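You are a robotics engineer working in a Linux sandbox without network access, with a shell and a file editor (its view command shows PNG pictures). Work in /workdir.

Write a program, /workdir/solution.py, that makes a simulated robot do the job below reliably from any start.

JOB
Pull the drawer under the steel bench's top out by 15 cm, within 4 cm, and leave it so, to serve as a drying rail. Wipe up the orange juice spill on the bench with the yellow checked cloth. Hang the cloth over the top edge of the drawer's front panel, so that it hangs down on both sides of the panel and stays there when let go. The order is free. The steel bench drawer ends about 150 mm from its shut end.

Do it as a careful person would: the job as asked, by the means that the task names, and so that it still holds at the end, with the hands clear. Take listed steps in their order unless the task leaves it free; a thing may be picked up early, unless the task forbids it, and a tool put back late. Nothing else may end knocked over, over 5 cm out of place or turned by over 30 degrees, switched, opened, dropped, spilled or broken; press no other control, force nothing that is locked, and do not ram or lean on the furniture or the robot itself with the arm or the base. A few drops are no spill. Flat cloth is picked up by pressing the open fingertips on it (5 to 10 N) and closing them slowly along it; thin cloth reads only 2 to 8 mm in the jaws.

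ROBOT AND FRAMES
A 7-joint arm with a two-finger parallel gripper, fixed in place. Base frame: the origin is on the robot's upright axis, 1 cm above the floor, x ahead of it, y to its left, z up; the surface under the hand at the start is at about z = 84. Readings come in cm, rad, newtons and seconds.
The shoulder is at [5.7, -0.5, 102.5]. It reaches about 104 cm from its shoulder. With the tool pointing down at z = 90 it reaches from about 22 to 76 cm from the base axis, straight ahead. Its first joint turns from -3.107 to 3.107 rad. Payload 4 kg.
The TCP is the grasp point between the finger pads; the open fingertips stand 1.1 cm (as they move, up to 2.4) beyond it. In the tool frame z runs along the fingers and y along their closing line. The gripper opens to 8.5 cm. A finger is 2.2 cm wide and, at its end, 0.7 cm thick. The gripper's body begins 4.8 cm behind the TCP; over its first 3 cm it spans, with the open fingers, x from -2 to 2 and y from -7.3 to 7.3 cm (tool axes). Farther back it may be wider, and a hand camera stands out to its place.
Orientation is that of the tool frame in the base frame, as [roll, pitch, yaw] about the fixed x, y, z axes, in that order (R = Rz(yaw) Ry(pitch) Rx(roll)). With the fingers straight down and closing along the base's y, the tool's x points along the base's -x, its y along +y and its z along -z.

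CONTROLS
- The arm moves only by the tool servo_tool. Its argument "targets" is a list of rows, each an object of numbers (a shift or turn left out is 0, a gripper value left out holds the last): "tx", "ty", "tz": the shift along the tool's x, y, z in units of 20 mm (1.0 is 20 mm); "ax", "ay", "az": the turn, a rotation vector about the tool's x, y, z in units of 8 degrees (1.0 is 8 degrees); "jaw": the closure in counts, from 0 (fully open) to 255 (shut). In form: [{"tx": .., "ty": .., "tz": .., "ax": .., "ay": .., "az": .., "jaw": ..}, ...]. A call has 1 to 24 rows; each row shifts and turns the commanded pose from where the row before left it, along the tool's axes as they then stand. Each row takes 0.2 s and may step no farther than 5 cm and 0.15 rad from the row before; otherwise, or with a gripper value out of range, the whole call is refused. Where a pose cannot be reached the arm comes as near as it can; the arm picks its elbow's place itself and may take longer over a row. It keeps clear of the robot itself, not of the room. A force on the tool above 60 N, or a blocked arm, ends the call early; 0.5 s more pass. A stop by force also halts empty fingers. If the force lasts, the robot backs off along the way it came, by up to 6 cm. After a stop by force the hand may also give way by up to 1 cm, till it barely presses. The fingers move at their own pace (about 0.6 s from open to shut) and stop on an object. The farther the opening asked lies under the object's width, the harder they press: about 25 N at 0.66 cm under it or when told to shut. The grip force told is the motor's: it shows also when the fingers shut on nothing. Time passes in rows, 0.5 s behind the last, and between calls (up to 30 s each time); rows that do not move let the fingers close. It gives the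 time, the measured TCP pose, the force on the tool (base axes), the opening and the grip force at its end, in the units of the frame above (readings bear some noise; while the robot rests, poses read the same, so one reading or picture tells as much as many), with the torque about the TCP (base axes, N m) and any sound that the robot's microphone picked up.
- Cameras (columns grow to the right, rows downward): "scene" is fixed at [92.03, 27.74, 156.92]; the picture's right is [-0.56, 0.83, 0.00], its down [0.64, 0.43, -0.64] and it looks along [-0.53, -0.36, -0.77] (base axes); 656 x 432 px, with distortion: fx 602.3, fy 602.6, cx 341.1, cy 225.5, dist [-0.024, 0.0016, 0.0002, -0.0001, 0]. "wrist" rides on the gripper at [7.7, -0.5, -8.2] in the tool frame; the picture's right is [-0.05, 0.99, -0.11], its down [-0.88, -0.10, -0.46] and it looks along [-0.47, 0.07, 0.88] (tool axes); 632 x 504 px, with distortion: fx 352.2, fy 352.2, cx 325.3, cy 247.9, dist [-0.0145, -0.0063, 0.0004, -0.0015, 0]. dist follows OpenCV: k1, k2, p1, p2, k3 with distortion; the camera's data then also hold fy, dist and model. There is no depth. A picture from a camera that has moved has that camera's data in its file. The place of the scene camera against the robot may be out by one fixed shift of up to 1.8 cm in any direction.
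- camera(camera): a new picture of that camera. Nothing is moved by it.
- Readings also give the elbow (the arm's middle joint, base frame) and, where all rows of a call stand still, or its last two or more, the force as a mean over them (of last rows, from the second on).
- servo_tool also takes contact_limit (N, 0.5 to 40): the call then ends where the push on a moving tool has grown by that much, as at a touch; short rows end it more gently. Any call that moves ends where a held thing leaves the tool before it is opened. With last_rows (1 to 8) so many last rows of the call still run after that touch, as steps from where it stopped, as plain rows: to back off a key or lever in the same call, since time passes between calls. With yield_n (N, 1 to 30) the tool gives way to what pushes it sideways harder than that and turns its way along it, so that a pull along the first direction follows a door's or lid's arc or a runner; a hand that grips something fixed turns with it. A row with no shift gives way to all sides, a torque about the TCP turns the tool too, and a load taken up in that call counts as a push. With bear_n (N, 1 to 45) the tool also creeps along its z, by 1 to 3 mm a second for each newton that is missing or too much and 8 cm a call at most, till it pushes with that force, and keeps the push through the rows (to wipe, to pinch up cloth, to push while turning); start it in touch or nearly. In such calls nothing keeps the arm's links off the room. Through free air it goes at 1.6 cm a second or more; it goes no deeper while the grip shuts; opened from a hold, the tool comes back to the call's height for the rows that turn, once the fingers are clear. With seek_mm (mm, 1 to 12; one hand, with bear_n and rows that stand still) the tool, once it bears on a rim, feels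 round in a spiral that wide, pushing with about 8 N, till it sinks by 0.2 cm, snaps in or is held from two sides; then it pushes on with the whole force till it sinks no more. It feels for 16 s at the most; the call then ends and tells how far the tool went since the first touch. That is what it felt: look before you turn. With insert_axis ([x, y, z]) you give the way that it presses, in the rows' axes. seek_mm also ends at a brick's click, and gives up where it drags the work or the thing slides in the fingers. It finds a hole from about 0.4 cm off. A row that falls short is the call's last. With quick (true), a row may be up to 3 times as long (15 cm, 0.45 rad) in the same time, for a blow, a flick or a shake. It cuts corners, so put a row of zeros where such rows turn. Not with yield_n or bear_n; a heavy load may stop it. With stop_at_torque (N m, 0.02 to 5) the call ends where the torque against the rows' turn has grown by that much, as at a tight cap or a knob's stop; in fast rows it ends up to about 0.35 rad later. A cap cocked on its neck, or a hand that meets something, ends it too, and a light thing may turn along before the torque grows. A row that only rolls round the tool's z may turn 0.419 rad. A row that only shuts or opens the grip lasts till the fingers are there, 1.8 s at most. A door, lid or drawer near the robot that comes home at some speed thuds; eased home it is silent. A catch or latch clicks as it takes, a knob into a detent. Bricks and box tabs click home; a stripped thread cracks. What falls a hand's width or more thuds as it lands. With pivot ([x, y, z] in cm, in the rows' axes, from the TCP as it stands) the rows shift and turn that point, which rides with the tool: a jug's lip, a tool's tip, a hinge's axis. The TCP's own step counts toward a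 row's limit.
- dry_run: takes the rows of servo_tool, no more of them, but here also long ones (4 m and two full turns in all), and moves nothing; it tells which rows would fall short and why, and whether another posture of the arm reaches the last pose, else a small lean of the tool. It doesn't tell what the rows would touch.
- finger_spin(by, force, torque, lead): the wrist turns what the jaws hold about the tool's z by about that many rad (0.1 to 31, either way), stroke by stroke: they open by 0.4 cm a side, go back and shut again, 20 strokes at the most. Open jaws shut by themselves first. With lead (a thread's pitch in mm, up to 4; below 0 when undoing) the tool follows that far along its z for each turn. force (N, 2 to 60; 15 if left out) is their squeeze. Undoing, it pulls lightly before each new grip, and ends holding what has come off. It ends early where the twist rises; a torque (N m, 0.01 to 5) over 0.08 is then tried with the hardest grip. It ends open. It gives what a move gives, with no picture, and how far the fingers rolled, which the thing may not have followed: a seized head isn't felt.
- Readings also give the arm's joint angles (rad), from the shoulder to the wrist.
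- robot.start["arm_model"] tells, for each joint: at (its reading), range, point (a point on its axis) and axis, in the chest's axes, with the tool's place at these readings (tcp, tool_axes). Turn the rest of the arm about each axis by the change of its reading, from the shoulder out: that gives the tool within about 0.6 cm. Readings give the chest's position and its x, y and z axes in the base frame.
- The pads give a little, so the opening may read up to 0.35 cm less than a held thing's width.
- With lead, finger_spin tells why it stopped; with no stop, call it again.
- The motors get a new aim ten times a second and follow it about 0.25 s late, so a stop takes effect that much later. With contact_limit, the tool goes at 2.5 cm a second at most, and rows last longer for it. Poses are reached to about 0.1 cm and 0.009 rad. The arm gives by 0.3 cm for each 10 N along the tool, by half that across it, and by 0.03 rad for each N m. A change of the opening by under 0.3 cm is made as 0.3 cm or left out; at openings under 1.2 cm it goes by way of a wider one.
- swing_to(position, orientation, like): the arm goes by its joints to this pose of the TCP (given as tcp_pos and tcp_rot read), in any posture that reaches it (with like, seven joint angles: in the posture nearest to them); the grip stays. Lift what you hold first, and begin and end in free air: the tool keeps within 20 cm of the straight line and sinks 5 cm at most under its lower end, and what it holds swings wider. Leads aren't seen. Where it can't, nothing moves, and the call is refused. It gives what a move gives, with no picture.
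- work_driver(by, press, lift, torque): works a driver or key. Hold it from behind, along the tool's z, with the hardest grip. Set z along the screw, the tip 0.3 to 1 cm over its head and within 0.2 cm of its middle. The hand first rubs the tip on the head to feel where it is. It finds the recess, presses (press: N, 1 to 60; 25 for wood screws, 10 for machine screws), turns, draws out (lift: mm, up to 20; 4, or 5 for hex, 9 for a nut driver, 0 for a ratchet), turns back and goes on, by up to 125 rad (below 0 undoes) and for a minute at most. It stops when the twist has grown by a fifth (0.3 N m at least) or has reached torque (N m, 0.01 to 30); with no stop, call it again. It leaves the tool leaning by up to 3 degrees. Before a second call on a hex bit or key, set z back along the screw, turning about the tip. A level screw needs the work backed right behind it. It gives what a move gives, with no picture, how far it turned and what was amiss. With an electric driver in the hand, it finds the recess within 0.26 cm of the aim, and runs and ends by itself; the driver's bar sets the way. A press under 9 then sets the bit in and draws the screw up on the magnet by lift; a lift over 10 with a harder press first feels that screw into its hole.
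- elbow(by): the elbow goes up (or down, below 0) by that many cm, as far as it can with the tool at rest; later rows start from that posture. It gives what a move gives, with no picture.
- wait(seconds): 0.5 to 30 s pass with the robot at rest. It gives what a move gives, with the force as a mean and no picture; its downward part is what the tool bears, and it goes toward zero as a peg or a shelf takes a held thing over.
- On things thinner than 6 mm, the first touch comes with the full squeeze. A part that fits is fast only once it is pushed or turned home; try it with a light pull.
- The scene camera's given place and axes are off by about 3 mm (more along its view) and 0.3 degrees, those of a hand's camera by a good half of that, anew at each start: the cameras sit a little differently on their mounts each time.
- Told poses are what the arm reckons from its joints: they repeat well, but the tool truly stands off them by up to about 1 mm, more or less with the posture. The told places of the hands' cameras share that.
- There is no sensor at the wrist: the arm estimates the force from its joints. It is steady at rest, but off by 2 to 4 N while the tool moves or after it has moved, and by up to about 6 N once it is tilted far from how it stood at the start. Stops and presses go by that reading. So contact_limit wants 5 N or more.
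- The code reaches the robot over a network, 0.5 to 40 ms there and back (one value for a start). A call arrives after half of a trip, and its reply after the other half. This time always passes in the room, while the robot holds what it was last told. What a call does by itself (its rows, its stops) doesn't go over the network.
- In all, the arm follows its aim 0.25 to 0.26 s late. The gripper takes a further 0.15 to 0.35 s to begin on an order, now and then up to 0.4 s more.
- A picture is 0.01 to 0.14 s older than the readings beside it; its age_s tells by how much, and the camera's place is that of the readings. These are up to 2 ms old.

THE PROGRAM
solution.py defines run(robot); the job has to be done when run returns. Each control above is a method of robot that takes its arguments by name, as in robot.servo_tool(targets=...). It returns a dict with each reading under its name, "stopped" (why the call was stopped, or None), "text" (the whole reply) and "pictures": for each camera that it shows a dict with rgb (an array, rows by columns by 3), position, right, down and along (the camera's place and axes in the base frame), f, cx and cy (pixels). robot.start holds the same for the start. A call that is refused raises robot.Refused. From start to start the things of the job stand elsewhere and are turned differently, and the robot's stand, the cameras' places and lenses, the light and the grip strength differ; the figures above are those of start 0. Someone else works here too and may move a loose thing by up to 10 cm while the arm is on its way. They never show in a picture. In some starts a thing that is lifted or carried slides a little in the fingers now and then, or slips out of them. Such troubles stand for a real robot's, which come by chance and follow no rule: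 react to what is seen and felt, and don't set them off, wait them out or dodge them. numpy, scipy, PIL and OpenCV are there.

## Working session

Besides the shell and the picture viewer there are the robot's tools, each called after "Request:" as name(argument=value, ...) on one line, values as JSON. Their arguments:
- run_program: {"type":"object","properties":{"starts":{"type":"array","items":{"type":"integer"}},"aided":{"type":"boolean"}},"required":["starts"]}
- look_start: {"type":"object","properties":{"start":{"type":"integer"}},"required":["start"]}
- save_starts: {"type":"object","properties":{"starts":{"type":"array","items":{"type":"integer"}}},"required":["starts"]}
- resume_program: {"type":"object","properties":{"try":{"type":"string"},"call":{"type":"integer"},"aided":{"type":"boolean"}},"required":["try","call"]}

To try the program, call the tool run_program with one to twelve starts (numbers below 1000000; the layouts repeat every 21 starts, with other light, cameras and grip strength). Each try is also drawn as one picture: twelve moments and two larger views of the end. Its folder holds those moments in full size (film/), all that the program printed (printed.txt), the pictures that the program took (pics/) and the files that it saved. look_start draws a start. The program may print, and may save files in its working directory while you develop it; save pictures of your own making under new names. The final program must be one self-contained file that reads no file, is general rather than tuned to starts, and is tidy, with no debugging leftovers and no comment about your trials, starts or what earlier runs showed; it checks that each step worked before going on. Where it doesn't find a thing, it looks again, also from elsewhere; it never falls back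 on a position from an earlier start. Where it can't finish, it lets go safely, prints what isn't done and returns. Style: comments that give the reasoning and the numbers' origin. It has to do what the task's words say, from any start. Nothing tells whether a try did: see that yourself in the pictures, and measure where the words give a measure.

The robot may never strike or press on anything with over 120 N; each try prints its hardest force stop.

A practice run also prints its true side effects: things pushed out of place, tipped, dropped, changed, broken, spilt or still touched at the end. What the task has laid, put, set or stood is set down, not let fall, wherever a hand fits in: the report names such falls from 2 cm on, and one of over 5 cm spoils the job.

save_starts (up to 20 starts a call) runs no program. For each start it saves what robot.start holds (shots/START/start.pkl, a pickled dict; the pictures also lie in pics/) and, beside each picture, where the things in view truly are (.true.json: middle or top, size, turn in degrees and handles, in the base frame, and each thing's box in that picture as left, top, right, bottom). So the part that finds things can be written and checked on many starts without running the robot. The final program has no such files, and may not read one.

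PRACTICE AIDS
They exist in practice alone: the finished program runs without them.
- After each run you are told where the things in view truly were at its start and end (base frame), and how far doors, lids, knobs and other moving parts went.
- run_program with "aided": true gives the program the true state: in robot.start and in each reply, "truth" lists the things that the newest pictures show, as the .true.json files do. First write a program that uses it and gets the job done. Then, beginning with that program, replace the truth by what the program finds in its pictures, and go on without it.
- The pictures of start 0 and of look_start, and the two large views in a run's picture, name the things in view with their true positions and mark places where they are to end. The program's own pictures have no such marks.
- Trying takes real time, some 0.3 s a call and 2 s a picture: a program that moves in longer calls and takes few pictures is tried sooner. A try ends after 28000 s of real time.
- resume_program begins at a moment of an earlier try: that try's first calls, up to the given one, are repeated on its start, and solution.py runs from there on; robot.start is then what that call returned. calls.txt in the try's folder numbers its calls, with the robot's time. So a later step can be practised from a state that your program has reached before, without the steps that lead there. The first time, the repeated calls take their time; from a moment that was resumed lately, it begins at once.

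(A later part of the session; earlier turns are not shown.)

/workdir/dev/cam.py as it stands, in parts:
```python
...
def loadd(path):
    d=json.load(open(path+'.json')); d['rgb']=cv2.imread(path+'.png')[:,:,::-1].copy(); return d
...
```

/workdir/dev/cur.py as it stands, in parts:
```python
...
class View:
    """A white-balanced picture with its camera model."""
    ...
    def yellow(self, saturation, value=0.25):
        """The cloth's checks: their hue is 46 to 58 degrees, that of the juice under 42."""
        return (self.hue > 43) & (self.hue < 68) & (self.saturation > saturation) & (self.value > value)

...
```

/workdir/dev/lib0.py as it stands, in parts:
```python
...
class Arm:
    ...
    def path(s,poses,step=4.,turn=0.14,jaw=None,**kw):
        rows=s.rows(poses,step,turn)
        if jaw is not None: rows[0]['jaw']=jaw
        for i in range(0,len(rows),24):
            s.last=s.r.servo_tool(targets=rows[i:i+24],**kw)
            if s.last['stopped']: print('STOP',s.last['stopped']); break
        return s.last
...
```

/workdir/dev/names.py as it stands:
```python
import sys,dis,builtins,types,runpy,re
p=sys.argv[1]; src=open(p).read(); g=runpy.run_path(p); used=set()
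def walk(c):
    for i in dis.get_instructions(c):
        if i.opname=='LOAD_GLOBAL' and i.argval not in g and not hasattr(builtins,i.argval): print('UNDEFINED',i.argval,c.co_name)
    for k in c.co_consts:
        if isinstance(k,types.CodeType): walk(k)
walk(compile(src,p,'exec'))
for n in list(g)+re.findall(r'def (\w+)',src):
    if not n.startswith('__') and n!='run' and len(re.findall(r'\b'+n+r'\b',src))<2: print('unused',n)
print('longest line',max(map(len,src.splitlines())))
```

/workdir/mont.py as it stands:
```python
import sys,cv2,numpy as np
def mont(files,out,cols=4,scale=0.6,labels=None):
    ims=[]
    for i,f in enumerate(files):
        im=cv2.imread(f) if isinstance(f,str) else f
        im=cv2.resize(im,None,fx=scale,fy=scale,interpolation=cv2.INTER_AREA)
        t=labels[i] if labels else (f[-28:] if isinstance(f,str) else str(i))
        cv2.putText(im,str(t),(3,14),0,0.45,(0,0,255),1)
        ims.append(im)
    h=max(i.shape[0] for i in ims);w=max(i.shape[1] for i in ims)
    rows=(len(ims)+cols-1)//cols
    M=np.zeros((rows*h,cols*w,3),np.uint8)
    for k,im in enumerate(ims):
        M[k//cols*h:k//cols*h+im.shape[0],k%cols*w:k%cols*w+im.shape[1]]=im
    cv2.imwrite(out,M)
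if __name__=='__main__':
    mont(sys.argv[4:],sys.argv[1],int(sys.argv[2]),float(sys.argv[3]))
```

```bash
cd /workdir && for s in 21005 21186 21264 21395; do echo "== $s"; cut -c1-150 runs/035_start$s/calls.txt; done
```

```text
== 21005
1 8.4 s swing_to
2 8.4 s camera
3 11.3 s swing_to
4 11.3 s camera
5 18.0 s swing_to
6 18.0 s camera
7 19.4 s swing_to
8 19.4 s camera
9 22.2 s swing_to
10 22.2 s camera
11 23.9 s servo_tool
12 26.3 s swing_to
13 27.6 s servo_tool
14 29.5 s servo_tool
15 31.4 s servo_tool
16 36.7 s servo_tool
17 38.2 s servo_tool
18 39.1 s servo_tool
19 40.2 s servo_tool
20 43.0 s swing_to
21 43.0 s camera
22 47.7 s swing_to
23 47.7 s camera
24 49.9 s swing_to
25 49.9 s camera
26 56.6 s swing_to
27 56.6 s camera
28 60.6 s swing_to
29 60.6 s camera
30 63.5 s swing_to
31 64.6 s servo_tool
32 64.6 s camera
33 65.6 s servo_tool
34 71.3 s servo_tool
35 74.8 s servo_tool
36 80.2 s servo_tool
37 81.3 s servo_tool
38 86.4 s servo_tool
39 89.5 s servo_tool
40 91.6 s servo_tool
41 91.6 s camera
42 94.6 s servo_tool
43 99.5 s servo_tool
44 100.6 s servo_tool
45 102.3 s servo_tool
46 103.8 s servo_tool
47 106.7 s swing_to
48 106.7 s camera
49 111.7 s swing_to
50 114.7 s swing_to
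51 114.7 s camera
== 21186
1 7.2 s swing_to
2 7.3 s camera
3 10.2 s swing_to
4 10.2 s camera
5 16.4 s swing_to
6 16.4 s camera
7 17.9 s swing_to
8 18.0 s camera
9 20.6 s swing_to
10 20.6 s camera
11 22.5 s servo_tool
12 24.9 s swing_to
13 26.4 s servo_tool
14 28.3 s servo_tool
15 30.0 s servo_tool
16 35.3 s servo_tool
17 36.9 s servo_tool
18 37.9 s servo_tool
19 39.2 s servo_tool
20 42.1 s swing_to
21 42.1 s camera
22 46.1 s swing_to
23 46.2 s camera
24 48.1 s swing_to
25 48.2 s camera
26 53.0 s swing_to
27 53.0 s camera
28 57.2 s swing_to
29 57.2 s camera
30 59.5 s swing_to
31 60.6 s servo_tool
32 60.7 s camera
33 61.7 s servo_tool
34 66.0 s servo_tool
35 69.9 s servo_tool
36 75.3 s servo_tool
37 76.3 s servo_tool
38 81.4 s servo_tool
39 84.5 s servo_tool
40 87.1 s servo_tool
41 87.1 s camera
42 91.1 s servo_tool
43 96.4 s servo_tool
44 99.5 s servo_tool
45 102.1 s servo_tool
46 102.1 s camera
47 105.3 s servo_tool
48 110.4 s servo_tool
49 111.8 s servo_tool
50 113.3 s servo_tool
51 114.7 s servo_tool
52 116.6 s swing_to
53 116.6 s camera
54 120.7 s swing_to
55 124.6 s swing_to
56 124.6 s camera
== 21264
1 8.3 s swing_to
2 8.3 s camera
3 12.0 s swing_to
4 12.0 s camera
5 18.1 s swing_to
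6 18.1 s camera
7 19.6 s swing_to
8 19.7 s camera
9 22.7 s swing_to
10 22.7 s camera
11 24.6 s servo_tool
12 26.7 s swing_to
13 28.1 s servo_tool
14 30.0 s servo_tool
15 31.3 s servo_tool
16 36.6 s servo_tool
17 38.2 s servo_tool
18 39.3 s servo_tool
19 40.6 s servo_tool
20 42.8 s swing_to
21 42.8 s camera
22 47.0 s swing_to
23 47.1 s camera
24 48.9 s swing_to
25 48.9 s camera
26 56.5 s swing_to
27 56.5 s camera
28 60.1 s swing_to
29 60.2 s camera
30 62.5 s swing_to
31 63.8 s servo_tool
32 63.8 s camera
33 66.3 s swing_to
34 66.3 s camera
35 68.9 s swing_to
36 70.0 s servo_tool
37 70.0 s camera
38 72.6 s swing_to
39 72.7 s camera
40 75.3 s swing_to
41 76.4 s servo_tool
42 76.4 s camera
43 77.4 s servo_tool
44 83.9 s servo_tool
45 87.6 s servo_tool
46 93.1 s servo_tool
47 94.0 s servo_tool
48 99.4 s servo_tool
49 102.3 s servo_tool
50 104.8 s servo_tool
51 104.8 s camera
52 107.8 s servo_tool
53 112.7 s servo_tool
54 113.8 s servo_tool
55 115.6 s servo_tool
56 117.3 s servo_tool
57 118.3 s swing_to
58 118.4 s camera
59 122.7 s swing_to
60 127.8 s swing_to
61 127.8 s camera
== 21395
1 7.9 s swing_to
2 7.9 s camera
3 11.3 s swing_to
4 11.3 s camera
5 13.4 s servo_tool
6 15.2 s servo_tool
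7 15.9 s servo_tool
8 16.7 s servo_tool
9 23.7 s swing_to
10 23.7 s camera
11 25.1 s swing_to
12 25.1 s camera
13 27.7 s swing_to
14 27.7 s camera
15 29.6 s servo_tool
16 31.6 s swing_to
17 33.0 s servo_tool
18 34.9 s servo_tool
19 36.7 s servo_tool
20 42.0 s servo_tool
21 43.6 s servo_tool
22 44.7 s servo_tool
23 45.8 s servo_tool
24 48.7 s swing_to
25 48.7 s camera
26 51.7 s swing_to
27 51.7 s camera
28 53.4 s swing_to
29 53.4 s camera
30 56.2 s swing_to
31 56.3 s camera
32 60.2 s swing_to
33 60.2 s camera
34 62.6 s swing_to
35 63.9 s servo_tool
36 64.0 s camera
37 64.9 s servo_tool
38 72.4 s servo_tool
39 76.2 s servo_tool
40 81.5 s servo_tool
41 82.5 s servo_tool
42 87.8 s servo_tool
43 90.7 s servo_tool
44 93.0 s servo_tool
45 93.0 s camera
46 96.1 s servo_tool
47 101.1 s servo_tool
48 102.4 s servo_tool
49 104.1 s servo_tool
50 105.4 s servo_tool
51 107.0 s swing_to
52 107.0 s camera
53 110.7 s swing_to
54 114.5 s swing_to
55 114.6 s camera
```

```bash
cd /workdir && wc -l solution.py && grep -n "^def \|^class \|    def " solution.py
```

```text
937 solution.py
46:class Failed(Exception):
50:class Interrupted(Failed):
54:def unit(vector):
59:def level(vector):
63:def tool_axes(along, camera_side):
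70:def closure(opening):
75:def disc(radius):
79:class Frame:
82:    def __init__(self, origin, ahead):
88:    def direction(self, u, v, z):
91:    def point(self, u, v, z):
94:    def local(self, point):
97:    def shifted(self, u, v, z):
101:class View:
104:    def __init__(self, picture):
125:    def project(self, points):
140:    def sample(self, points, *layers):
145:    def hide_gripper(self, position, rotation, width):
157:    def yellow(self, saturation, value=0.25):
161:    def orange(self, saturation):
166:    def bare(self):
172:class Kinematics:
175:    def __init__(self, reading):
187:    def forward(self, joints):
197:    def posture(self, position, rotation):
215:    def reaches(self, position, along, bend):
220:    def leaning(self, position, camera_side, least=0.0, toward=None):
230:class Arm:
233:    def __init__(self, robot):
242:    def position(self):
246:    def rotation(self):
250:    def width(self):
254:    def holds_cloth(self):
258:    def rows(self, poses, step, turn=0.12):
272:    def servo(self, rows, **options):
277:    def follow(self, poses, step=3.0, **options):
287:    def move(self, position, rotation=None, step=3.0, **options):
290:    def set_jaws(self, opening):
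293:    def swing(self, position, rotation):
309:    def look(self):
314:    def look_from(self, eye, target, upward):
328:def spot_cloth(view, height):
349:def cloth_height(views, middle):
355:    def match(guess):
369:def headings(view, outward):
389:def line_strength(view, frame, span):
406:def fit_front(views, frame, span, slack, turn):
414:    def fit(degrees):
432:def panel_middle(views, frame, out):
452:def find_cloth(arm):
467:def overlook(arm, middle, side):
485:def guess_fronts(overview, cloth, shoulder, side):
499:def front_views(arm, frame):
505:def measure_front(arm, frame, overview):
523:def find_bench(arm, cloth):
535:def drawer_travel(arm, bench, about, slack):
547:def slide_drawer(arm, bench, out, goal):
551:    def before_lip(distance):
555:    def holds_lip():
590:class Map:
593:    def __init__(self, bench, height):
598:    def shows(self, view, mask=True):
603:    def box(self, low, high):
607:def morph(mask, operation, radius):
611:def patches(mask):
617:def area(mask):
621:def cloth_patch(checks):
626:def find_spill(arm, bench):
648:def juice_left(view, bench, spill):
665:def tip_pose(tip, rotation):
670:def aloft(arm, bench, u, v, z):
676:def carry(arm, poses, step, **options):
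683:def pinch(arm, **options):
692:def put_down(arm, bench, home):
706:def locate_cloth(arm, bench, top, about):
724:def choose_pinch(cells):
744:def pinching_tool(model, position, direction):
754:def take_from_bench(arm, bench, about):
784:def spot_on_drawer(arm, bench, out):
788:    def cloth_along(v, z):
804:def clear_drawer(arm, bench, out, home):
826:def wipe(arm, bench, wet, length):
832:    def on_top(u, v):
847:def wipe_up(arm, bench, spill, length):
861:def hang(arm, bench, out, length):
866:    def by_lip(v, z, tilt):
884:def hangs(arm, bench, out):
897:def wipe_and_hang(arm, bench, out, home, undone):
926:def run(robot):
```

View /workdir/runs/035_start21264/film.png

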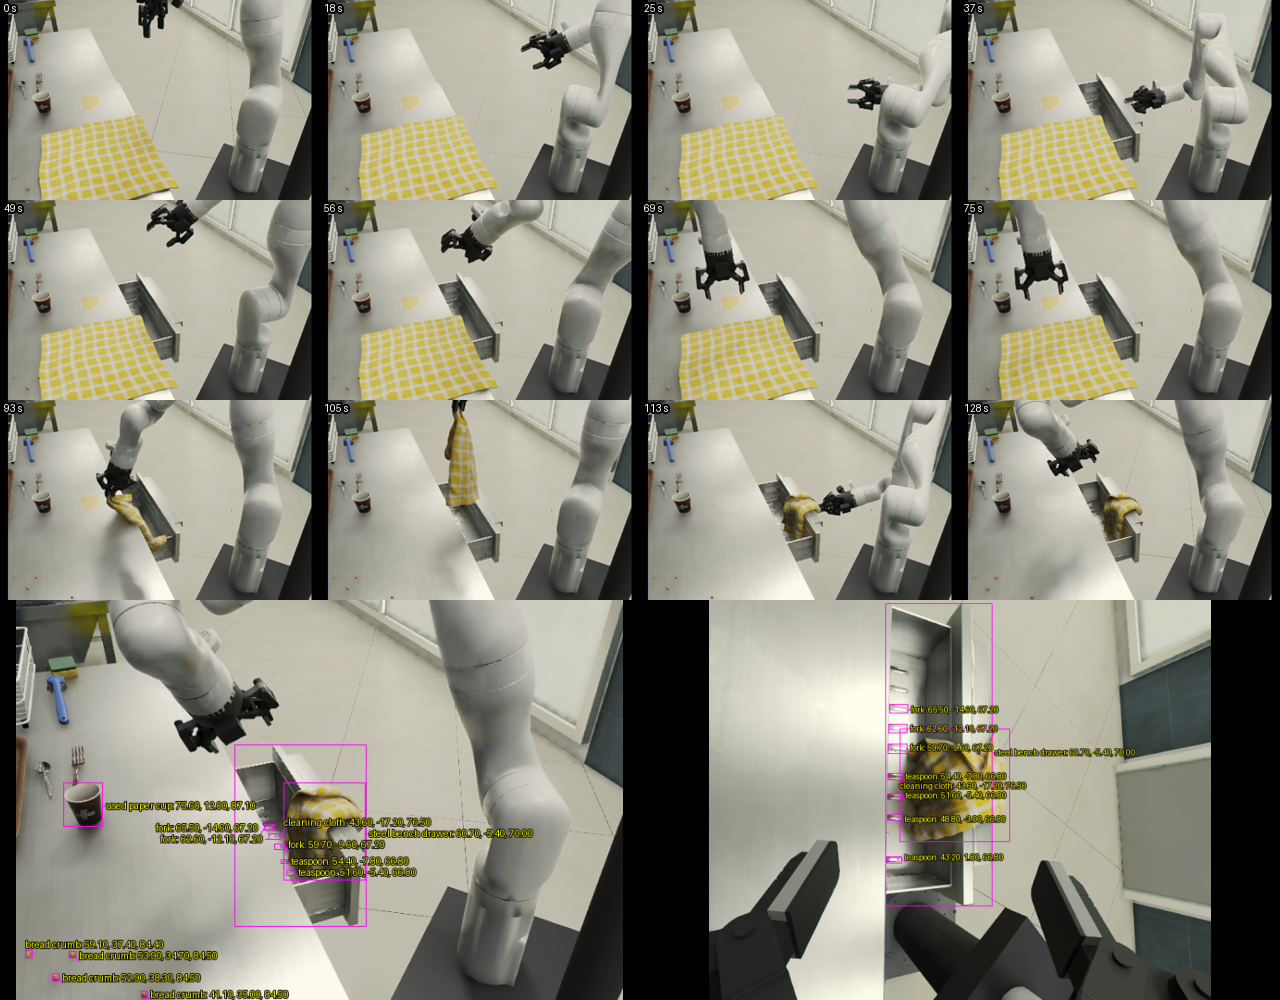

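```bash
cd /workdir && sed -n 1,170p solution.py
```

```text
"""Pulls the bench's drawer out, wipes up the juice with the cloth, and hangs the cloth over the drawer's front.

The hand's camera finds the cloth by its checks and, seeing it from two places, the height of the top. The section of
the bench's front is then fitted to the long edges in the pictures. That gives the frame in which all moves are
planned: its origin is on the top's front edge over the drawer's middle, u runs to the right, v into the bench and z up.
Lengths are in cm, angles in rad and forces in N.
"""
from contextlib import suppress
from functools import cached_property
from itertools import product

import cv2
import numpy as np
from scipy import ndimage
from scipy.spatial.transform import Rotation

UP = np.array([0.0, 0.0, 1.0])

# From the job's words and the robot's data.
DRAWER, WIPE, HANG = "pulling the drawer out", "wiping up the juice", "hanging the cloth over the drawer's front"
DRAWER_OUT = 15.0
TOP_ABOUT = 85.0  # the top at about 84 and the cloth on it; only a guess to aim the first pictures by
OPEN = 8.5
HALF_OPEN = 3.8  # twice the thickest bunch of cloth
FINGERTIP = 2.4  # how far the shut fingers stand beyond the TCP
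CLOTH_PRESS = 7  # the middle of the 5 to 10 N that flat cloth is pinched with

# The bench's make, triangulated from pictures of it: in its own frame, with the drawer shut.
PANEL_FRONT, PANEL_BACK = 0.6, 2.5
PANEL_TOP, PANEL_FOOT = -5.1, -19.5
PANEL_WIDTH = 47.0
LIP_FRONT, LIP_MIDDLE, LIP_HEIGHT = -2.5, -6.45, 2.35  # the pull, a folded lip along the panel's top
CUTLERY_TOP = -16.7  # what lies on the drawer's floor
BENCH_LINES = [(0.2, 0.0), (0.2, -4.7)]  # (v, z) of the upper and the lower edge of the top's apron
DRAWER_LINES = [(-2.6, -5.2), (-2.6, -7.5), (PANEL_FRONT, PANEL_FOOT)]  # the lip's two edges and the panel's foot

# The cloth is a square of about 32 cm.
CLOTH_LOFT = 0.65  # how far its wavy face lies over the top
LONGEST = 43.0  # how far it stretches from a pinch just inside a corner
SHORTEST = 26.0  # what it takes to span the panel with its lip (5 cm) and to hang 10 cm down on both sides

HANG_U = -3.0  # where along the panel the cloth goes: near the middle, far from the drawer's sides
CELL = 0.2  # the grain of maps: two pixels of the hand's camera at 35 cm


class Failed(Exception):
    """A step could not be done."""


class Interrupted(Failed):
    """A move with the cloth came to nothing: the cloth slipped out, or the arm was stopped."""


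def unit(vector):
    vector = np.asarray(vector, float)
    return vector / np.linalg.norm(vector)


def level(vector):
    return unit(np.asarray(vector) * [1, 1, 0])


def tool_axes(along, camera_side):
    """The tool's rotation with the fingers along one direction and the camera toward another."""
    z = unit(along)
    x = unit(camera_side - z * (camera_side @ z))
    return np.column_stack([x, np.cross(z, x), z])


def closure(opening):
    """An opening in the gripper's counts."""
    return round(255 * (1 - opening / OPEN))


def disc(radius):
    return cv2.getStructuringElement(cv2.MORPH_ELLIPSE, (2 * radius + 1,) * 2)


class Frame:
    """An upright frame: u to the right, v ahead, z up."""

    def __init__(self, origin, ahead):
        self.origin = np.asarray(origin, float)
        self.v = level(ahead)
        self.u = np.cross(self.v, UP)
        self.axes = np.array([self.u, self.v, UP])

    def direction(self, u, v, z):
        return np.stack(np.broadcast_arrays(u, v, z), -1) @ self.axes

    def point(self, u, v, z):
        return self.origin + self.direction(u, v, z)

    def local(self, point):
        return (np.asarray(point) - self.origin) @ self.axes.T

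    def shifted(self, u, v, z):
        return Frame(self.point(u, v, z), self.v)


class View:
    """A white-balanced picture with its camera model."""

    def __init__(self, picture):
        self.position = np.array(picture["position"], float)
        self.axes = np.array([picture["right"], picture["down"], picture["along"]], float)
        self.focal = np.array([picture["f"], picture.get("fy", picture["f"])])
        self.centre = np.array([picture["cx"], picture["cy"]])
        self.dist = np.array(picture.get("dist", np.zeros(5)), float)
        raw = np.asarray(picture["rgb"], np.float32) / 255
        rgb = raw
        # Steel and floor fill most of any picture, so the pale, unclipped pixels tell the cast.
        for paleness in (0.25, 0.12):
            some = rgb[::4, ::4]
            high, low = some.max(2), some.min(2)
            grey = some[(high - low < paleness * high) & (low > 0.2) & (raw[::4, ::4].max(2) < 0.96)]
            if len(grey) > 100:
                rgb = rgb / np.median(grey / grey.mean(1, keepdims=True), 0)
        self.rgb = rgb.astype(np.float32)
        self.grey = raw.mean(2)
        self.hue, self.saturation, self.value = cv2.split(
            cv2.cvtColor(cv2.GaussianBlur(self.rgb, (0, 0), 0.7), cv2.COLOR_RGB2HSV))
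        self.free = np.ones(self.grey.shape, np.uint8)

    def project(self, points):
        """Pixels of base-frame points; far outside the picture for those behind or beside the lens."""
        seen = (np.asarray(points, float) - self.position) @ self.axes.T
        depth = np.maximum(seen[..., 2], 1e-3)
        x, y = seen[..., 0] / depth, seen[..., 1] / depth
        r2 = x * x + y * y
        k1, k2, p1, p2, k3 = self.dist
        # The lens polynomial holds only out to the picture's corners.
        inside = r2 < 3
        r2 = r2 * inside
        gain = 1 + r2 * (k1 + r2 * (k2 + r2 * k3))
        x, y = (x * gain + inside * (2 * p1 * x * y + p2 * (r2 + 2 * x * x)),
                y * gain + inside * (2 * p2 * x * y + p1 * (r2 + 2 * y * y)))
        return np.clip(np.stack([x, y], -1) * self.focal + self.centre, -9000, 9000).astype(np.float32)

    def sample(self, points, *layers):
        """Each layer's values at a 2-D grid of points; 0 outside the picture."""
        pixels = self.project(points)
        return [cv2.remap(np.asarray(layer, np.float32), pixels, None, cv2.INTER_LINEAR) for layer in layers]

    def hide_gripper(self, position, rotation, width):
        """Marks the fingers and the gripper's body (the data sheet's sizes and 0.4 cm) as not free."""
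        half = width / 2
        parts = [[(x, y, z) for x, z in ((-4, -4.6), (2.1, -4.6), (2.1, -7.5)) for y in (-7.5, 7.5)]]
        for side in (-1, 1):
            pad = [(x, side * y, 2.8 - 0.15 * width) for x in (-1.5, 1.5) for y in (half - 0.4, half + 1.4)]
            links = [(x, side * y, -4.4) for x in (-2.4, 2.4) for y in (half - 1.0, half + 4.0)]
            parts.append(pad + links)
        for part in parts:
            pixels = self.project(position + np.array(part) @ rotation.T).astype(np.int32)
            cv2.fillConvexPoly(self.free, cv2.convexHull(pixels), 0)

    def yellow(self, saturation, value=0.25):
        """The cloth's checks: their hue is 46 to 58 degrees, that of the juice under 42."""
        return (self.hue > 43) & (self.hue < 68) & (self.saturation > saturation) & (self.value > value)

    def orange(self, saturation):
        """Juice on steel has a hue of 24 to 41 degrees, by the light."""
        return (self.hue > 17) & (self.hue < 47) & (self.saturation > saturation) & (self.value > 0.35)

    @cached_property
    def bare(self):
        """Where neither gripper nor cloth is seen: the cloth's stripes would pass for edges of the bench."""
        cloth = cv2.morphologyEx(self.yellow(0.45).astype(np.uint8), cv2.MORPH_CLOSE, disc(8))
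        return self.free * (1 - cv2.dilate(cloth, disc(3)))
```

```bash
cd /workdir && sed -n 586,937p solution.py; ls runs/035_start21264/pics; cat final.sh; ls src dev; cat dev/tools.py
```

```text
        out = drawer_travel(arm, bench, out, slack)
    return out


class Map:
    """A level grid over the bench and the drawer, onto which pictures are laid."""

    def __init__(self, bench, height):
        self.uv = np.dstack(np.meshgrid(np.arange(-75, 35, CELL), np.arange(-25, 50, CELL)))
        self.u, self.v = self.uv.transpose(2, 0, 1)
        self.grid = bench.point(self.u, self.v, height)

    def shows(self, view, mask=True):
        """The cells that are in sight and fall on the picture's mask."""
        shown, free = view.sample(self.grid, view.free * mask, view.free)
        return (shown > 0.5) & (free > 0.99)

    def box(self, low, high):
        return ((self.uv >= low) & (self.uv <= high)).all(2)


def morph(mask, operation, radius):
    return cv2.morphologyEx(mask.astype(np.uint8), operation, disc(round(radius / CELL))) > 0


def patches(mask):
    """A mask's connected parts, the largest first."""
    _, labels, stats, _ = cv2.connectedComponentsWithStats(mask.astype(np.uint8))
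    return (labels == label for label in 1 + np.argsort(-stats[1:, cv2.CC_STAT_AREA]))


def area(mask):
    return mask.sum() * CELL ** 2


def cloth_patch(checks):
    """The largest field of checks, with the pale stripes (1 cm wide) between them filled in."""
    return ndimage.binary_fill_holes(next(patches(morph(checks, cv2.MORPH_CLOSE, 1.2)), checks))


def find_spill(arm, bench):
    """The (u, v) of the spill's cells. It is looked for over the drawer, then to both sides."""
    top = Map(bench, 0)
    for u in (-4, -20, 8):
        views = [arm.look_from(bench.point(u + aside, back, 33), bench.point(u, 8, 0), bench.u)
                 for aside, back in ((0, -20), (-10, -8))]
        first, second = (top.shows(view, view.orange(0.22)) for view in views)
        # Mirror images move with the camera, so steel is what is grey in either picture.
        steel = np.any([top.shows(view, view.saturation < 0.2) for view in views], 0)
        for patch in patches(morph(first | second, cv2.MORPH_OPEN, 0.4) & (top.v > 0)):
            # One of the cloth's checks has 7 cm2.
            if area(patch) < 12:
                break
            rim = morph(patch, cv2.MORPH_DILATE, 2) & ~morph(patch, cv2.MORPH_DILATE, 0.8)
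            # The brown tray is of much the same hue. But a puddle has steel all round it, and it lies flat,
            # so that both pictures put it in one place.
            whole = not (rim[[0, -1]].any() or rim[:, [0, -1]].any())
            if whole and area(patch) < 250 and steel[rim].mean() > 0.6 and (first & second)[patch].mean() > 0.75:
                return top.uv[patch]
    raise Failed("the spill was not found")


def juice_left(view, bench, spill):
    """The (u, v) of the cells round the spill that still show juice, or that can't be seen."""
    top = Map(bench, 0)
    hidden = ~top.shows(view)
    # The held cloth is the colour that joins on to the fingers.
    coloured = morph(top.shows(view, view.orange(0.15) | view.yellow(0.15)) | hidden, cv2.MORPH_CLOSE, 1.2)
    seen = ~morph(ndimage.binary_propagation(hidden, mask=coloured), cv2.MORPH_DILATE, 1.5)
    # Drops are pushed ahead of the cloth, to the right and to the front.
    near = top.box(spill.min(0) - (3, 6), spill.max(0) + (9, 2.5))
    # A film of juice has more green than blue by 8 % of the steel's brightness. The red cup's mirror image
    # has 4 % at most, and the damp trace of a wipe, which dries by itself, 2 %.
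    green, blue = view.sample(top.grid, view.rgb[..., 1], view.rgb[..., 2])
    tint = cv2.GaussianBlur(green - blue, (0, 0), 0.8) / np.median(green[near])
    film = tint - np.median(tint[near]) > 0.055
    return top.uv[(film & near & seen) | (top.box(spill.min(0), spill.max(0)) & ~seen)]


def tip_pose(tip, rotation):
    """The TCP's pose that puts the shut fingertips at a point."""
    return tip - FINGERTIP * rotation[:, 2], rotation


def aloft(arm, bench, u, v, z):
    """The pose with the fingertips at a place over the bench, and the tool nearly upright if the reach allows."""
    tip = bench.point(u, v, z)
    return tip_pose(tip, arm.model.leaning(tip, bench.u, least=0.3))


def carry(arm, poses, step, **options):
    """Moves with the cloth and makes sure that it has come along."""
    arrived = arm.holds_cloth and arm.follow(poses, step, **options)
    if not (arrived and arm.holds_cloth):
        raise Interrupted("the cloth did not come along")


def pinch(arm, **options):
    """Gives the fingertips 1.2 s to come to bear, then closes them along the cloth, 1 cm at a step."""
    # A fold that springs out from between the pads ends the call, so the closing goes on from there.
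    for _ in range(8):
        openings = np.arange(0, max(arm.width - 0.5, 0.5))[::-1]
        if arm.servo([{}] * 6 + [{"jaw": closure(opening)} for opening in openings] + [{}], **options):
            break


def put_down(arm, bench, home):
    """Draws a held cloth out over the free place where it lay at first, and lets go when it lies.
    With or without cloth, the hand ends open and clear of the top."""
    u, v = home
    with suppress(Interrupted):
        carry(arm, [aloft(arm, bench, *bench.local(arm.position)[:2], LONGEST),
                    aloft(arm, bench, u, v, LONGEST), aloft(arm, bench, u - 24, v - 2, LONGEST),
                    aloft(arm, bench, u + 8, v - 2, 3), aloft(arm, bench, u + 14, v - 2, 2)], 2.5)
    arm.set_jaws(HALF_OPEN)
    arm.move(arm.position - 10 * arm.rotation[:, 2])
    arm.move(arm.position + max(20 - bench.local(arm.position)[2], 0) * UP)
    arm.set_jaws(OPEN)


def locate_cloth(arm, bench, top, about):
    """The cloth's cells, from a picture taken right over it. It is looked for at about (u, v), then to both sides."""
    for aside in (0, -20, 20):
        place = about[0] + aside, max(about[1], 8)
        for _ in range(3):
            # Aimed 5 cm short, since the fingers hide that side of the picture.
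            view = arm.look_from(bench.point(place[0] + 3, place[1] - 6, 42), bench.point(place[0] - 5, place[1], 0),
                                 bench.u)
            cloth = cloth_patch(top.shows(view, view.yellow(0.35)) & (top.v > -3))
            # Less than a few checks on the top leaves nothing to pinch.
            if area(cloth & (top.v > 3)) < 25:
                break
            place, aim = top.uv[cloth].mean(0), place
            if np.linalg.norm(place - aim) < 7:
                return cloth
    raise Failed("the cloth was not found on the bench")


def choose_pinch(cells):
    """Where to pinch, the direction square to the jaws' way, and how far the cloth stretches from there."""
    # Held 2.5 cm inside the middle of its right edge, the cloth falls into pleats of even length.
    angle = np.radians((cv2.minAreaRect(cells.astype(np.float32))[2] + 45) % 90 - 45)
    axes = np.array([[np.cos(angle), np.sin(angle)], [-np.sin(angle), np.cos(angle)]])
    along, across = (cells @ axes.T).T
    middle = np.median(across[along > along.max() - 5])
    place = np.array([along[np.abs(across - middle) < 2].max() - 2.5, middle]) @ axes
    length = np.linalg.norm(cells - place, axis=1).max()
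    # Both open fingertips have to bear on the top.
    if length > SHORTEST and place[1] > OPEN / 2:
        return place, axes[0], length
    # A heap unfolds only if few layers are held, so it is taken by its outermost tip. Its length is not known.
    # The crockery begins some 20 cm from the edge; a tip near the front keeps the gripper's 7.3 cm off it.
    v = cells[:, 1]
    rays = cells[(v > 3) & (v < max(12, v.mean()))] - cells.mean(0)
    tip = rays[np.linalg.norm(rays, axis=1).argmax()]
    return cells.mean(0) + tip - 1.8 * unit(tip), unit(tip), None


def pinching_tool(model, position, direction):
    """A tool whose jaws close square to a direction. It leans only along it, so that both fingertips touch alike."""
    outward = level(position - model.shoulder)
    direction = direction * np.copysign(1, direction @ outward)
    # A lean that is more than 60 degrees off the arm's line adds too little reach.
    if direction @ outward < 0.5 and not model.reaches(position, -UP, 0.6):
        direction = outward
    return model.leaning(position, direction, toward=direction)


def take_from_bench(arm, bench, about):
    """Pinches the cloth up where it lies. Gives how far it stretches from the fingers, if that could be seen."""
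    top = Map(bench, CLOTH_LOFT)
    for _ in range(3):
        cloth = locate_cloth(arm, bench, top, about)
        cells = top.uv[cloth]
        about = cells.mean(0)
        place, direction, length = choose_pinch(cells)
        rotation = pinching_tool(arm.model, bench.point(*place, 2), bench.direction(*direction, 0))
        arm.swing(bench.point(*place, 14), rotation)
        arm.move(bench.point(*place, 5), rotation)
        # Someone may have moved the cloth meanwhile: a shift of 5 cm changes a quarter of the cells round the hand.
        view = arm.look()
        changed = cloth_patch(top.shows(view, view.yellow(0.35))) ^ cloth
        changed = changed[top.shows(view) & top.box(place - 11, place + 11) & (top.v > 0)].mean()
        if changed < 0.2:
            break
    if length is None:
        arm.set_jaws(HALF_OPEN + 1)
    arm.move(bench.point(*place, 1.9 if length else 2.8), rotation)
    pinch(arm, bear_n=CLOTH_PRESS)
    # Crumbs lie along the cloth's far edge, some under it. With the hand rising toward that edge,
    # a flat cloth lifts off them instead of dragging them along. The bottles behind it are 22 cm tall.
    way = (np.percentile(cells[:, 0], 30), np.percentile(cells[:, 1], 88 if length else 50)) - place
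    tips = bench.point(*(place + 0.38 * way), 10.5), bench.point(*(place + 0.9 * way), 24)
    rise = [tip_pose(tip, arm.model.leaning(tip, rotation[:, 0])) for tip in tips]
    carry(arm, rise + [aloft(arm, bench, *(place + way), (length or LONGEST) + 1.5)], 3.0)
    return length


def spot_on_drawer(arm, bench, out):
    """The (u, v, z) at which to pinch a cloth that lies on or in the drawer; None if it is on the bench or gone."""
    view = arm.look_from(bench.point(0, -out / 2, 40), bench.point(-8, -out / 2, PANEL_TOP), bench.u)

    def cloth_along(v, z):
        plane = Map(bench, z)
        cloth = cloth_patch(plane.shows(view, view.yellow(0.35, 0.12)))
        strip = cloth & plane.box((-PANEL_WIDTH / 2, v - 1), (PANEL_WIDTH / 2, v + 1))
        # A pinch needs a width of 3 cm.
        return np.median(plane.u[strip]) if area(strip) > 2 * 3 else None

    if cloth_along(5, 0) is None:
        # Inside, the gripper needs 5 cm from the panel and 10 from its ends, and the tips stay over the cutlery.
        for v, z in ((PANEL_FRONT, PANEL_TOP), (PANEL_BACK + 5, CUTLERY_TOP), (PANEL_BACK + 9, CUTLERY_TOP)):
            u = cloth_along(v - out, z)
            if u is not None:
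                return np.clip(u, 10 - PANEL_WIDTH / 2, PANEL_WIDTH / 2 - 10), v - out, z
    return None


def clear_drawer(arm, bench, out, home):
    """Lays a cloth that has fallen on or into the drawer back on the bench. Gives how far the drawer is out then."""
    rotation = tool_axes(-UP, bench.v)
    for _ in range(6):
        spot = spot_on_drawer(arm, bench, out)
        if spot is None:
            break
        u, v, z = spot
        # The hand's camera stands out by 10 cm toward the bench, which it has to pass.
        if z < PANEL_TOP and v > -11.5:
            out = slide_drawer(arm, bench, out, DRAWER_OUT + 10)
            continue
        arm.swing(bench.point(u, v, 16), rotation)
        arm.move(bench.point(u, v, PANEL_TOP + 6), rotation)
        arm.move(*tip_pose(bench.point(u, v, z), rotation), step=0.5, contact_limit=8)
        pinch(arm)
        with suppress(Interrupted):
            carry(arm, [(bench.point(u, v, 16), rotation), aloft(arm, bench, u, -4, LONGEST)], 3.0)
        put_down(arm, bench, home)
    return out


def wipe(arm, bench, wet, length):
    """Presses the cloth down before the wet cells and leads it round behind them, so that it sweeps them all.
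    Its tail hangs over the bench's edge meanwhile: that weight keeps the folds off the things behind the spill."""
    (left, near), (right, far) = wet.min(0), wet.max(0)
    rotation = arm.model.leaning(bench.point(right + 6, far, 3), bench.u, least=0.5)

    def on_top(u, v):
        # The leant fingertips' corners and two layers of cloth take 1.7 cm.
        return tip_pose(bench.point(u, max(v, 4), 2.0), rotation)

    # Coming down at 45 degrees from over the drawer, the hand leaves all of the cloth behind it.
    first = on_top(left - 1, near + 1)
    carry(arm, [aloft(arm, bench, left - 13, -3, length + 1.5),
                aloft(arm, bench, left - 11, -2, length - 14), first], 3.0)
    # The cloth trails on the inside of the bend, so the fingers go round the wet cells' rim and 6 cm beyond their end.
    sweep = [on_top(left, max(far - 2.5, near + 1)), on_top(left + 3, far + 0.5), on_top(right + 3, far + 1),
             on_top(right + 6, far - 2), on_top(right + 6, near)]
    carry(arm, [first] * 3 + sweep, 1.5, bear_n=CLOTH_PRESS, insert_axis=(-UP @ rotation).tolist())
    carry(arm, [aloft(arm, bench, right + 7, near, 12), aloft(arm, bench, right + 5, near, length + 1.5)], 3.0)


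def wipe_up(arm, bench, spill, length):
    """Wipes till not even a 4 mm drop shows, five times at most. False if more than a few (2 cm2) are left then."""
    wet = spill
    for _ in range(5):
        # The sweep takes in what was pushed aside, but goes no more than 1 cm farther back for it.
        wipe(arm, bench, np.minimum(np.vstack([spill, wet]), spill.max(0) + (4, 1)), length)
        # Seen from over the drawer, neither the cloth nor the lamp's glare hides the place.
        carry(arm, [aloft(arm, bench, spill[:, 0].min() - 7, -3.5, length + 1.5)], 3.0)
        wet = juice_left(arm.look(), bench, spill)
        if len(wet) * CELL ** 2 < 0.15:
            break
    return len(wet) * CELL ** 2 < 2


def hang(arm, bench, out, length):
    """Lowers the cloth's tail into the drawer, then leads the held end over the panel and down its front."""
    # The way suits a cloth that stretches 33.5 cm from the fingers; of any more, half goes to each side.
    more = (length - 33.5) / 2

    def by_lip(v, z, tilt):
        # The wrist keeps to the robot's side, where it has reach to spare, and tilts back to clear the pull.
        rotation = tool_axes(bench.direction(0.35, np.sin(tilt), -np.cos(tilt)), bench.u)
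        return tip_pose(bench.point(HANG_U, LIP_FRONT - out + v, PANEL_TOP + z), rotation)

    gap = (PANEL_BACK - out) / 2
    # The tail goes in near the bench, lest a corner stay outside the panel, and ends just over the cutlery.
    carry(arm, [aloft(arm, bench, HANG_U, gap + 2, length),
                aloft(arm, bench, HANG_U, gap, PANEL_TOP + 21 + 2 * more)], 2.5)
    # The fingers keep some 17 cm of cloth between them and the panel's back edge, so the tail stays in.
    carry(arm, [by_lip(4, 18 + more, 0.1), by_lip(-2 - more / 2, 14.5 + more, 0.3), by_lip(-6.5 - more, 8, 0.6),
                by_lip(-7 - more, 1, 0.9), by_lip(-5.5, -3.5 - more, 1.1), by_lip(-4, -6 - more, 1.2)], 2.0)
    # Half open, the upper finger stays clear of the pull.
    arm.set_jaws(HALF_OPEN)
    arm.follow([by_lip(-10, -6 - more, 1.2), by_lip(-16, 0, 1.2)])
    arm.set_jaws(OPEN)


def hangs(arm, bench, out):
    """Whether cloth shows 7 cm down on both faces of the panel, and none of it on the bench."""
    u = np.arange(-PANEL_WIDTH / 2, PANEL_WIDTH / 2, CELL)[None]
    front = arm.look_from(bench.point(HANG_U, -out - 32, 4), bench.point(HANG_U - 3, -out, -9), bench.u)
    arm.swing(*aloft(arm, bench, HANG_U - 8, -out - 14, 22))
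    behind = arm.look_from(bench.point(HANG_U - 9, 8, 30), bench.point(HANG_U - 5, -10, LIP_MIDDLE), bench.u)
    widths = [CELL * view.sample(bench.point(u, v, z), cv2.morphologyEx(
        (view.yellow(0.35, 0.12) | view.orange(0.45)).astype(np.uint8), cv2.MORPH_CLOSE, disc(6)))[0].sum()
        for view, v, z in ((front, LIP_FRONT - out, PANEL_TOP - 7), (behind, PANEL_BACK - out, PANEL_TOP - 7),
                           (behind, 1.5, 0))]
    return min(widths[:2]) > 3 and widths[2] < 1


def wipe_and_hang(arm, bench, out, home, undone):
    """Takes the cloth up again wherever it slips, and goes on with what is not yet done. It lay at home (u, v)."""
    spill = find_spill(arm, bench)
    about = home
    # A heap may have to be drawn out several times before it lies long enough to be taken.
    for _ in range(12):
        try:
            length = take_from_bench(arm, bench, about)
            if length is None:
                put_down(arm, bench, home)
                about = home
                continue
            if WIPE in undone and wipe_up(arm, bench, spill, length):
                undone.remove(WIPE)
            hang(arm, bench, out, length)
            if hangs(arm, bench, out):
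                undone.remove(HANG)
                return
        except (Interrupted, arm.robot.Refused):
            put_down(arm, bench, home)
        # To fetch the cloth from inside it, the drawer is pulled farther out for a while.
        undone.add(DRAWER)
        out = slide_drawer(arm, bench, clear_drawer(arm, bench, out, home), DRAWER_OUT)
        undone.remove(DRAWER)
        # One picture from between the two takes in all of the cloth's way over the bench.
        about = (home + spill.mean(0)) / 2
    raise Failed("the cloth could not be kept hold of")


def run(robot):
    arm = Arm(robot)
    undone = {DRAWER, WIPE, HANG}
    try:
        cloth = find_cloth(arm)
        bench, out = find_bench(arm, cloth)
        out = slide_drawer(arm, bench, out, DRAWER_OUT)
        undone.remove(DRAWER)
        wipe_and_hang(arm, bench, out, bench.local(cloth)[:2], undone)
    except (Failed, robot.Refused) as reason:
        print(f"Gave up: {reason}.")
    print("Not done: " + "; ".join(sorted(undone)) if undone else "Done.")
000_scene.json
000_scene.png
000_wrist.json
000_wrist.png
003_wrist.json
003_wrist.png
005_wrist.json
005_wrist.png
008_wrist.json
008_wrist.png
010_wrist.json
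010_wrist.png
012_wrist.json
012_wrist.png
027_wrist.json
027_wrist.png
029_wrist.json
029_wrist.png
032_wrist.json
032_wrist.png
035_wrist.json
035_wrist.png
037_wrist.json
037_wrist.png
041_wrist.json
041_wrist.png
043_wrist.json
043_wrist.png
047_wrist.json
047_wrist.png
049_wrist.json
049_wrist.png
053_wrist.json
053_wrist.png
066_wrist.json
066_wrist.png
074_wrist.json
074_wrist.png
078_wrist.json
078_wrist.png
cat src/*.py | grep -v '#DEV' > solution.py; python dev/names.py solution.py
dev:
cam.py
crumb.py
crumbs.py
cur.py
e1.py
e10.py
e11.py
e12.py
e12b.py
e13.py
e14.py
e15.py
e2.py
e3.py
e4.py
e5.py
e6.py
e7.py
e8.py
e9.py
ed.py
ends.py
hook.py
lib0.py
names.py
old_cloth.py
r1.py
r2.py
r3.py
r4.py
rep.py
resid.py
resid2.py
room.py
slip.py
spoons.py
t1.py
t10.py
t11.py
t12.py
t13.py
t14.py
t2.py
t3.py
t4.py
t5.py
t6.py
t7.py
t8.py
t9.py
t_cup.py
t_g.py
t_g2.py
t_g3.py
t_g4.py
t_h.py
t_lay.py
t_left.py
t_reach.py
tools.py

src:
10_base.py
20_survey.py
30_drawer.py
40_top.py
50_cloth.py
60_main.py
import sys,json,glob; sys.path[:0]=['/workdir/dev','/workdir']
from cam import *
from lib0 import Bench,np
from mont import mont
def bench(i): return Bench(json.load(open(f'/workdir/shots/{i}/pics/000_scene.true.json')))
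def ortho(c,b,z=6.6,ur=(-60,30),vr=(-20,50),res=.1,grid=True):
    U,V=np.meshgrid(np.arange(*ur,res),np.arange(vr[1],vr[0],-res))
    P=b.o+U[...,None]*b.u+V[...,None]*b.v+[0,0,z]
    px=c.proj(P).astype(np.float32)
    im=cv2.remap(np.ascontiguousarray(c.rgb[:,:,::-1]),px[...,0],px[...,1],cv2.INTER_LINEAR)
    if grid:
        for u in range(ur[0]//5*5,ur[1],5):
            for v in range(vr[0]//5*5,vr[1]+1,5):
                cv2.circle(im,(int((u-ur[0])/res),int((vr[1]-v)/res)),1 if (u%10 or v%10) else 2,(255,0,0) if u and v else (0,0,255),-1)
    return im
def runviews(r,View):
    from scipy.spatial.transform import Rotation
    log=pickle.load(open(r+'/log.pkl','rb')); out=[]
    for f,l in zip(sorted(glob.glob(r+'/pics/*wrist.png'))[1:],log):
        v=View(loadd(f[:-4])); v.hide_gripper(np.array(l['tcp_pos']),Rotation.from_euler('xyz',l['tcp_rot']).as_matrix(),l['width']); v.reading=l; v.file=f; out.append(v)
    return out
```

```bash
cd /workdir && cat > dev/e16.py <<'EOF'
import sys; sys.path.insert(0,'dev')
from tools import *
from cur import *
ims=[];L=[]
for n in ('035','037','041','043','047','049'):
    v=View(loadd(f'runs/035_start21264/pics/{n}_wrist'))
    raw=cv2.imread(f'runs/035_start21264/pics/{n}_wrist.png')
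    m=(v.yellow(0.35)[...,None]*np.array([255,255,255])).astype(np.uint8)
    s=(v.saturation>0.45)&(v.value>0.4)&(v.hue>25)&(v.hue<70)
    print(n,np.percentile(v.hue[s],[5,25,50,75,95]).round(1))
    ims.append(cv2.resize(np.hstack([raw,m]),None,fx=.6,fy=.6)); L.append(n)
mont(ims,'m1.png',2,1,L)
EOF
python dev/e16.py; sed -n 290,326p solution.py
```

```text
035 [26.6 50.2 50.8 51.2 51.8]
037 [49.  50.  50.5 50.9 51.3]
041 [33.7 37.7 39.5 40.6 41.4]
043 [49.1 50.  50.6 50.9 51.4]
047 [33.5 37.5 39.5 40.5 41.4]
049 [49.1 50.1 50.6 51.  51.4]
    def set_jaws(self, opening):
        self.servo([{"jaw": closure(opening)}])

    def swing(self, position, rotation):
        """Goes by the joints, so that the wrist can unwind from the ends of its range."""
        for share in (0.25, 0.35, 0.5, 1.0):
            try:
                self.reading = self.robot.swing_to(
                    position=position.tolist(), orientation=Rotation.from_matrix(rotation).as_euler("xyz").tolist(),
                    like=self.model.posture(position, rotation).tolist())
                break
            except self.robot.Refused:
                # A part of the way in straight rows gives the planner another pose to begin from.
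                spin = Rotation.from_matrix(self.rotation.T @ rotation).as_rotvec()
                self.move(self.position + share * (position - self.position),
                          self.rotation @ Rotation.from_rotvec(share * spin).as_matrix())
        if np.linalg.norm(self.position - position) > 2:
            raise Failed("the arm did not get where it was sent")

    def look(self):
        view = View(self.robot.camera(camera="wrist")["pictures"]["wrist"])
        view.hide_gripper(self.position, self.rotation, self.width)
        return view

    def look_from(self, eye, target, upward):
        """A picture toward target with upward at its top, from eye or as near to it as the arm reaches."""
        inward = level(self.model.shoulder - eye)
        for short in range(0, 40, 2):
            along = unit(target - eye - short * inward)
            down = -unit(upward - along * (upward @ along))
            rotation = np.column_stack([np.cross(down, along), down, along]) @ self.camera_axes
            position = eye + short * inward - rotation @ self.camera_offset
            if self.model.reaches(position, rotation[:, 2], 0.3):
                break
        self.swing(position, rotation)
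        return self.look()
```

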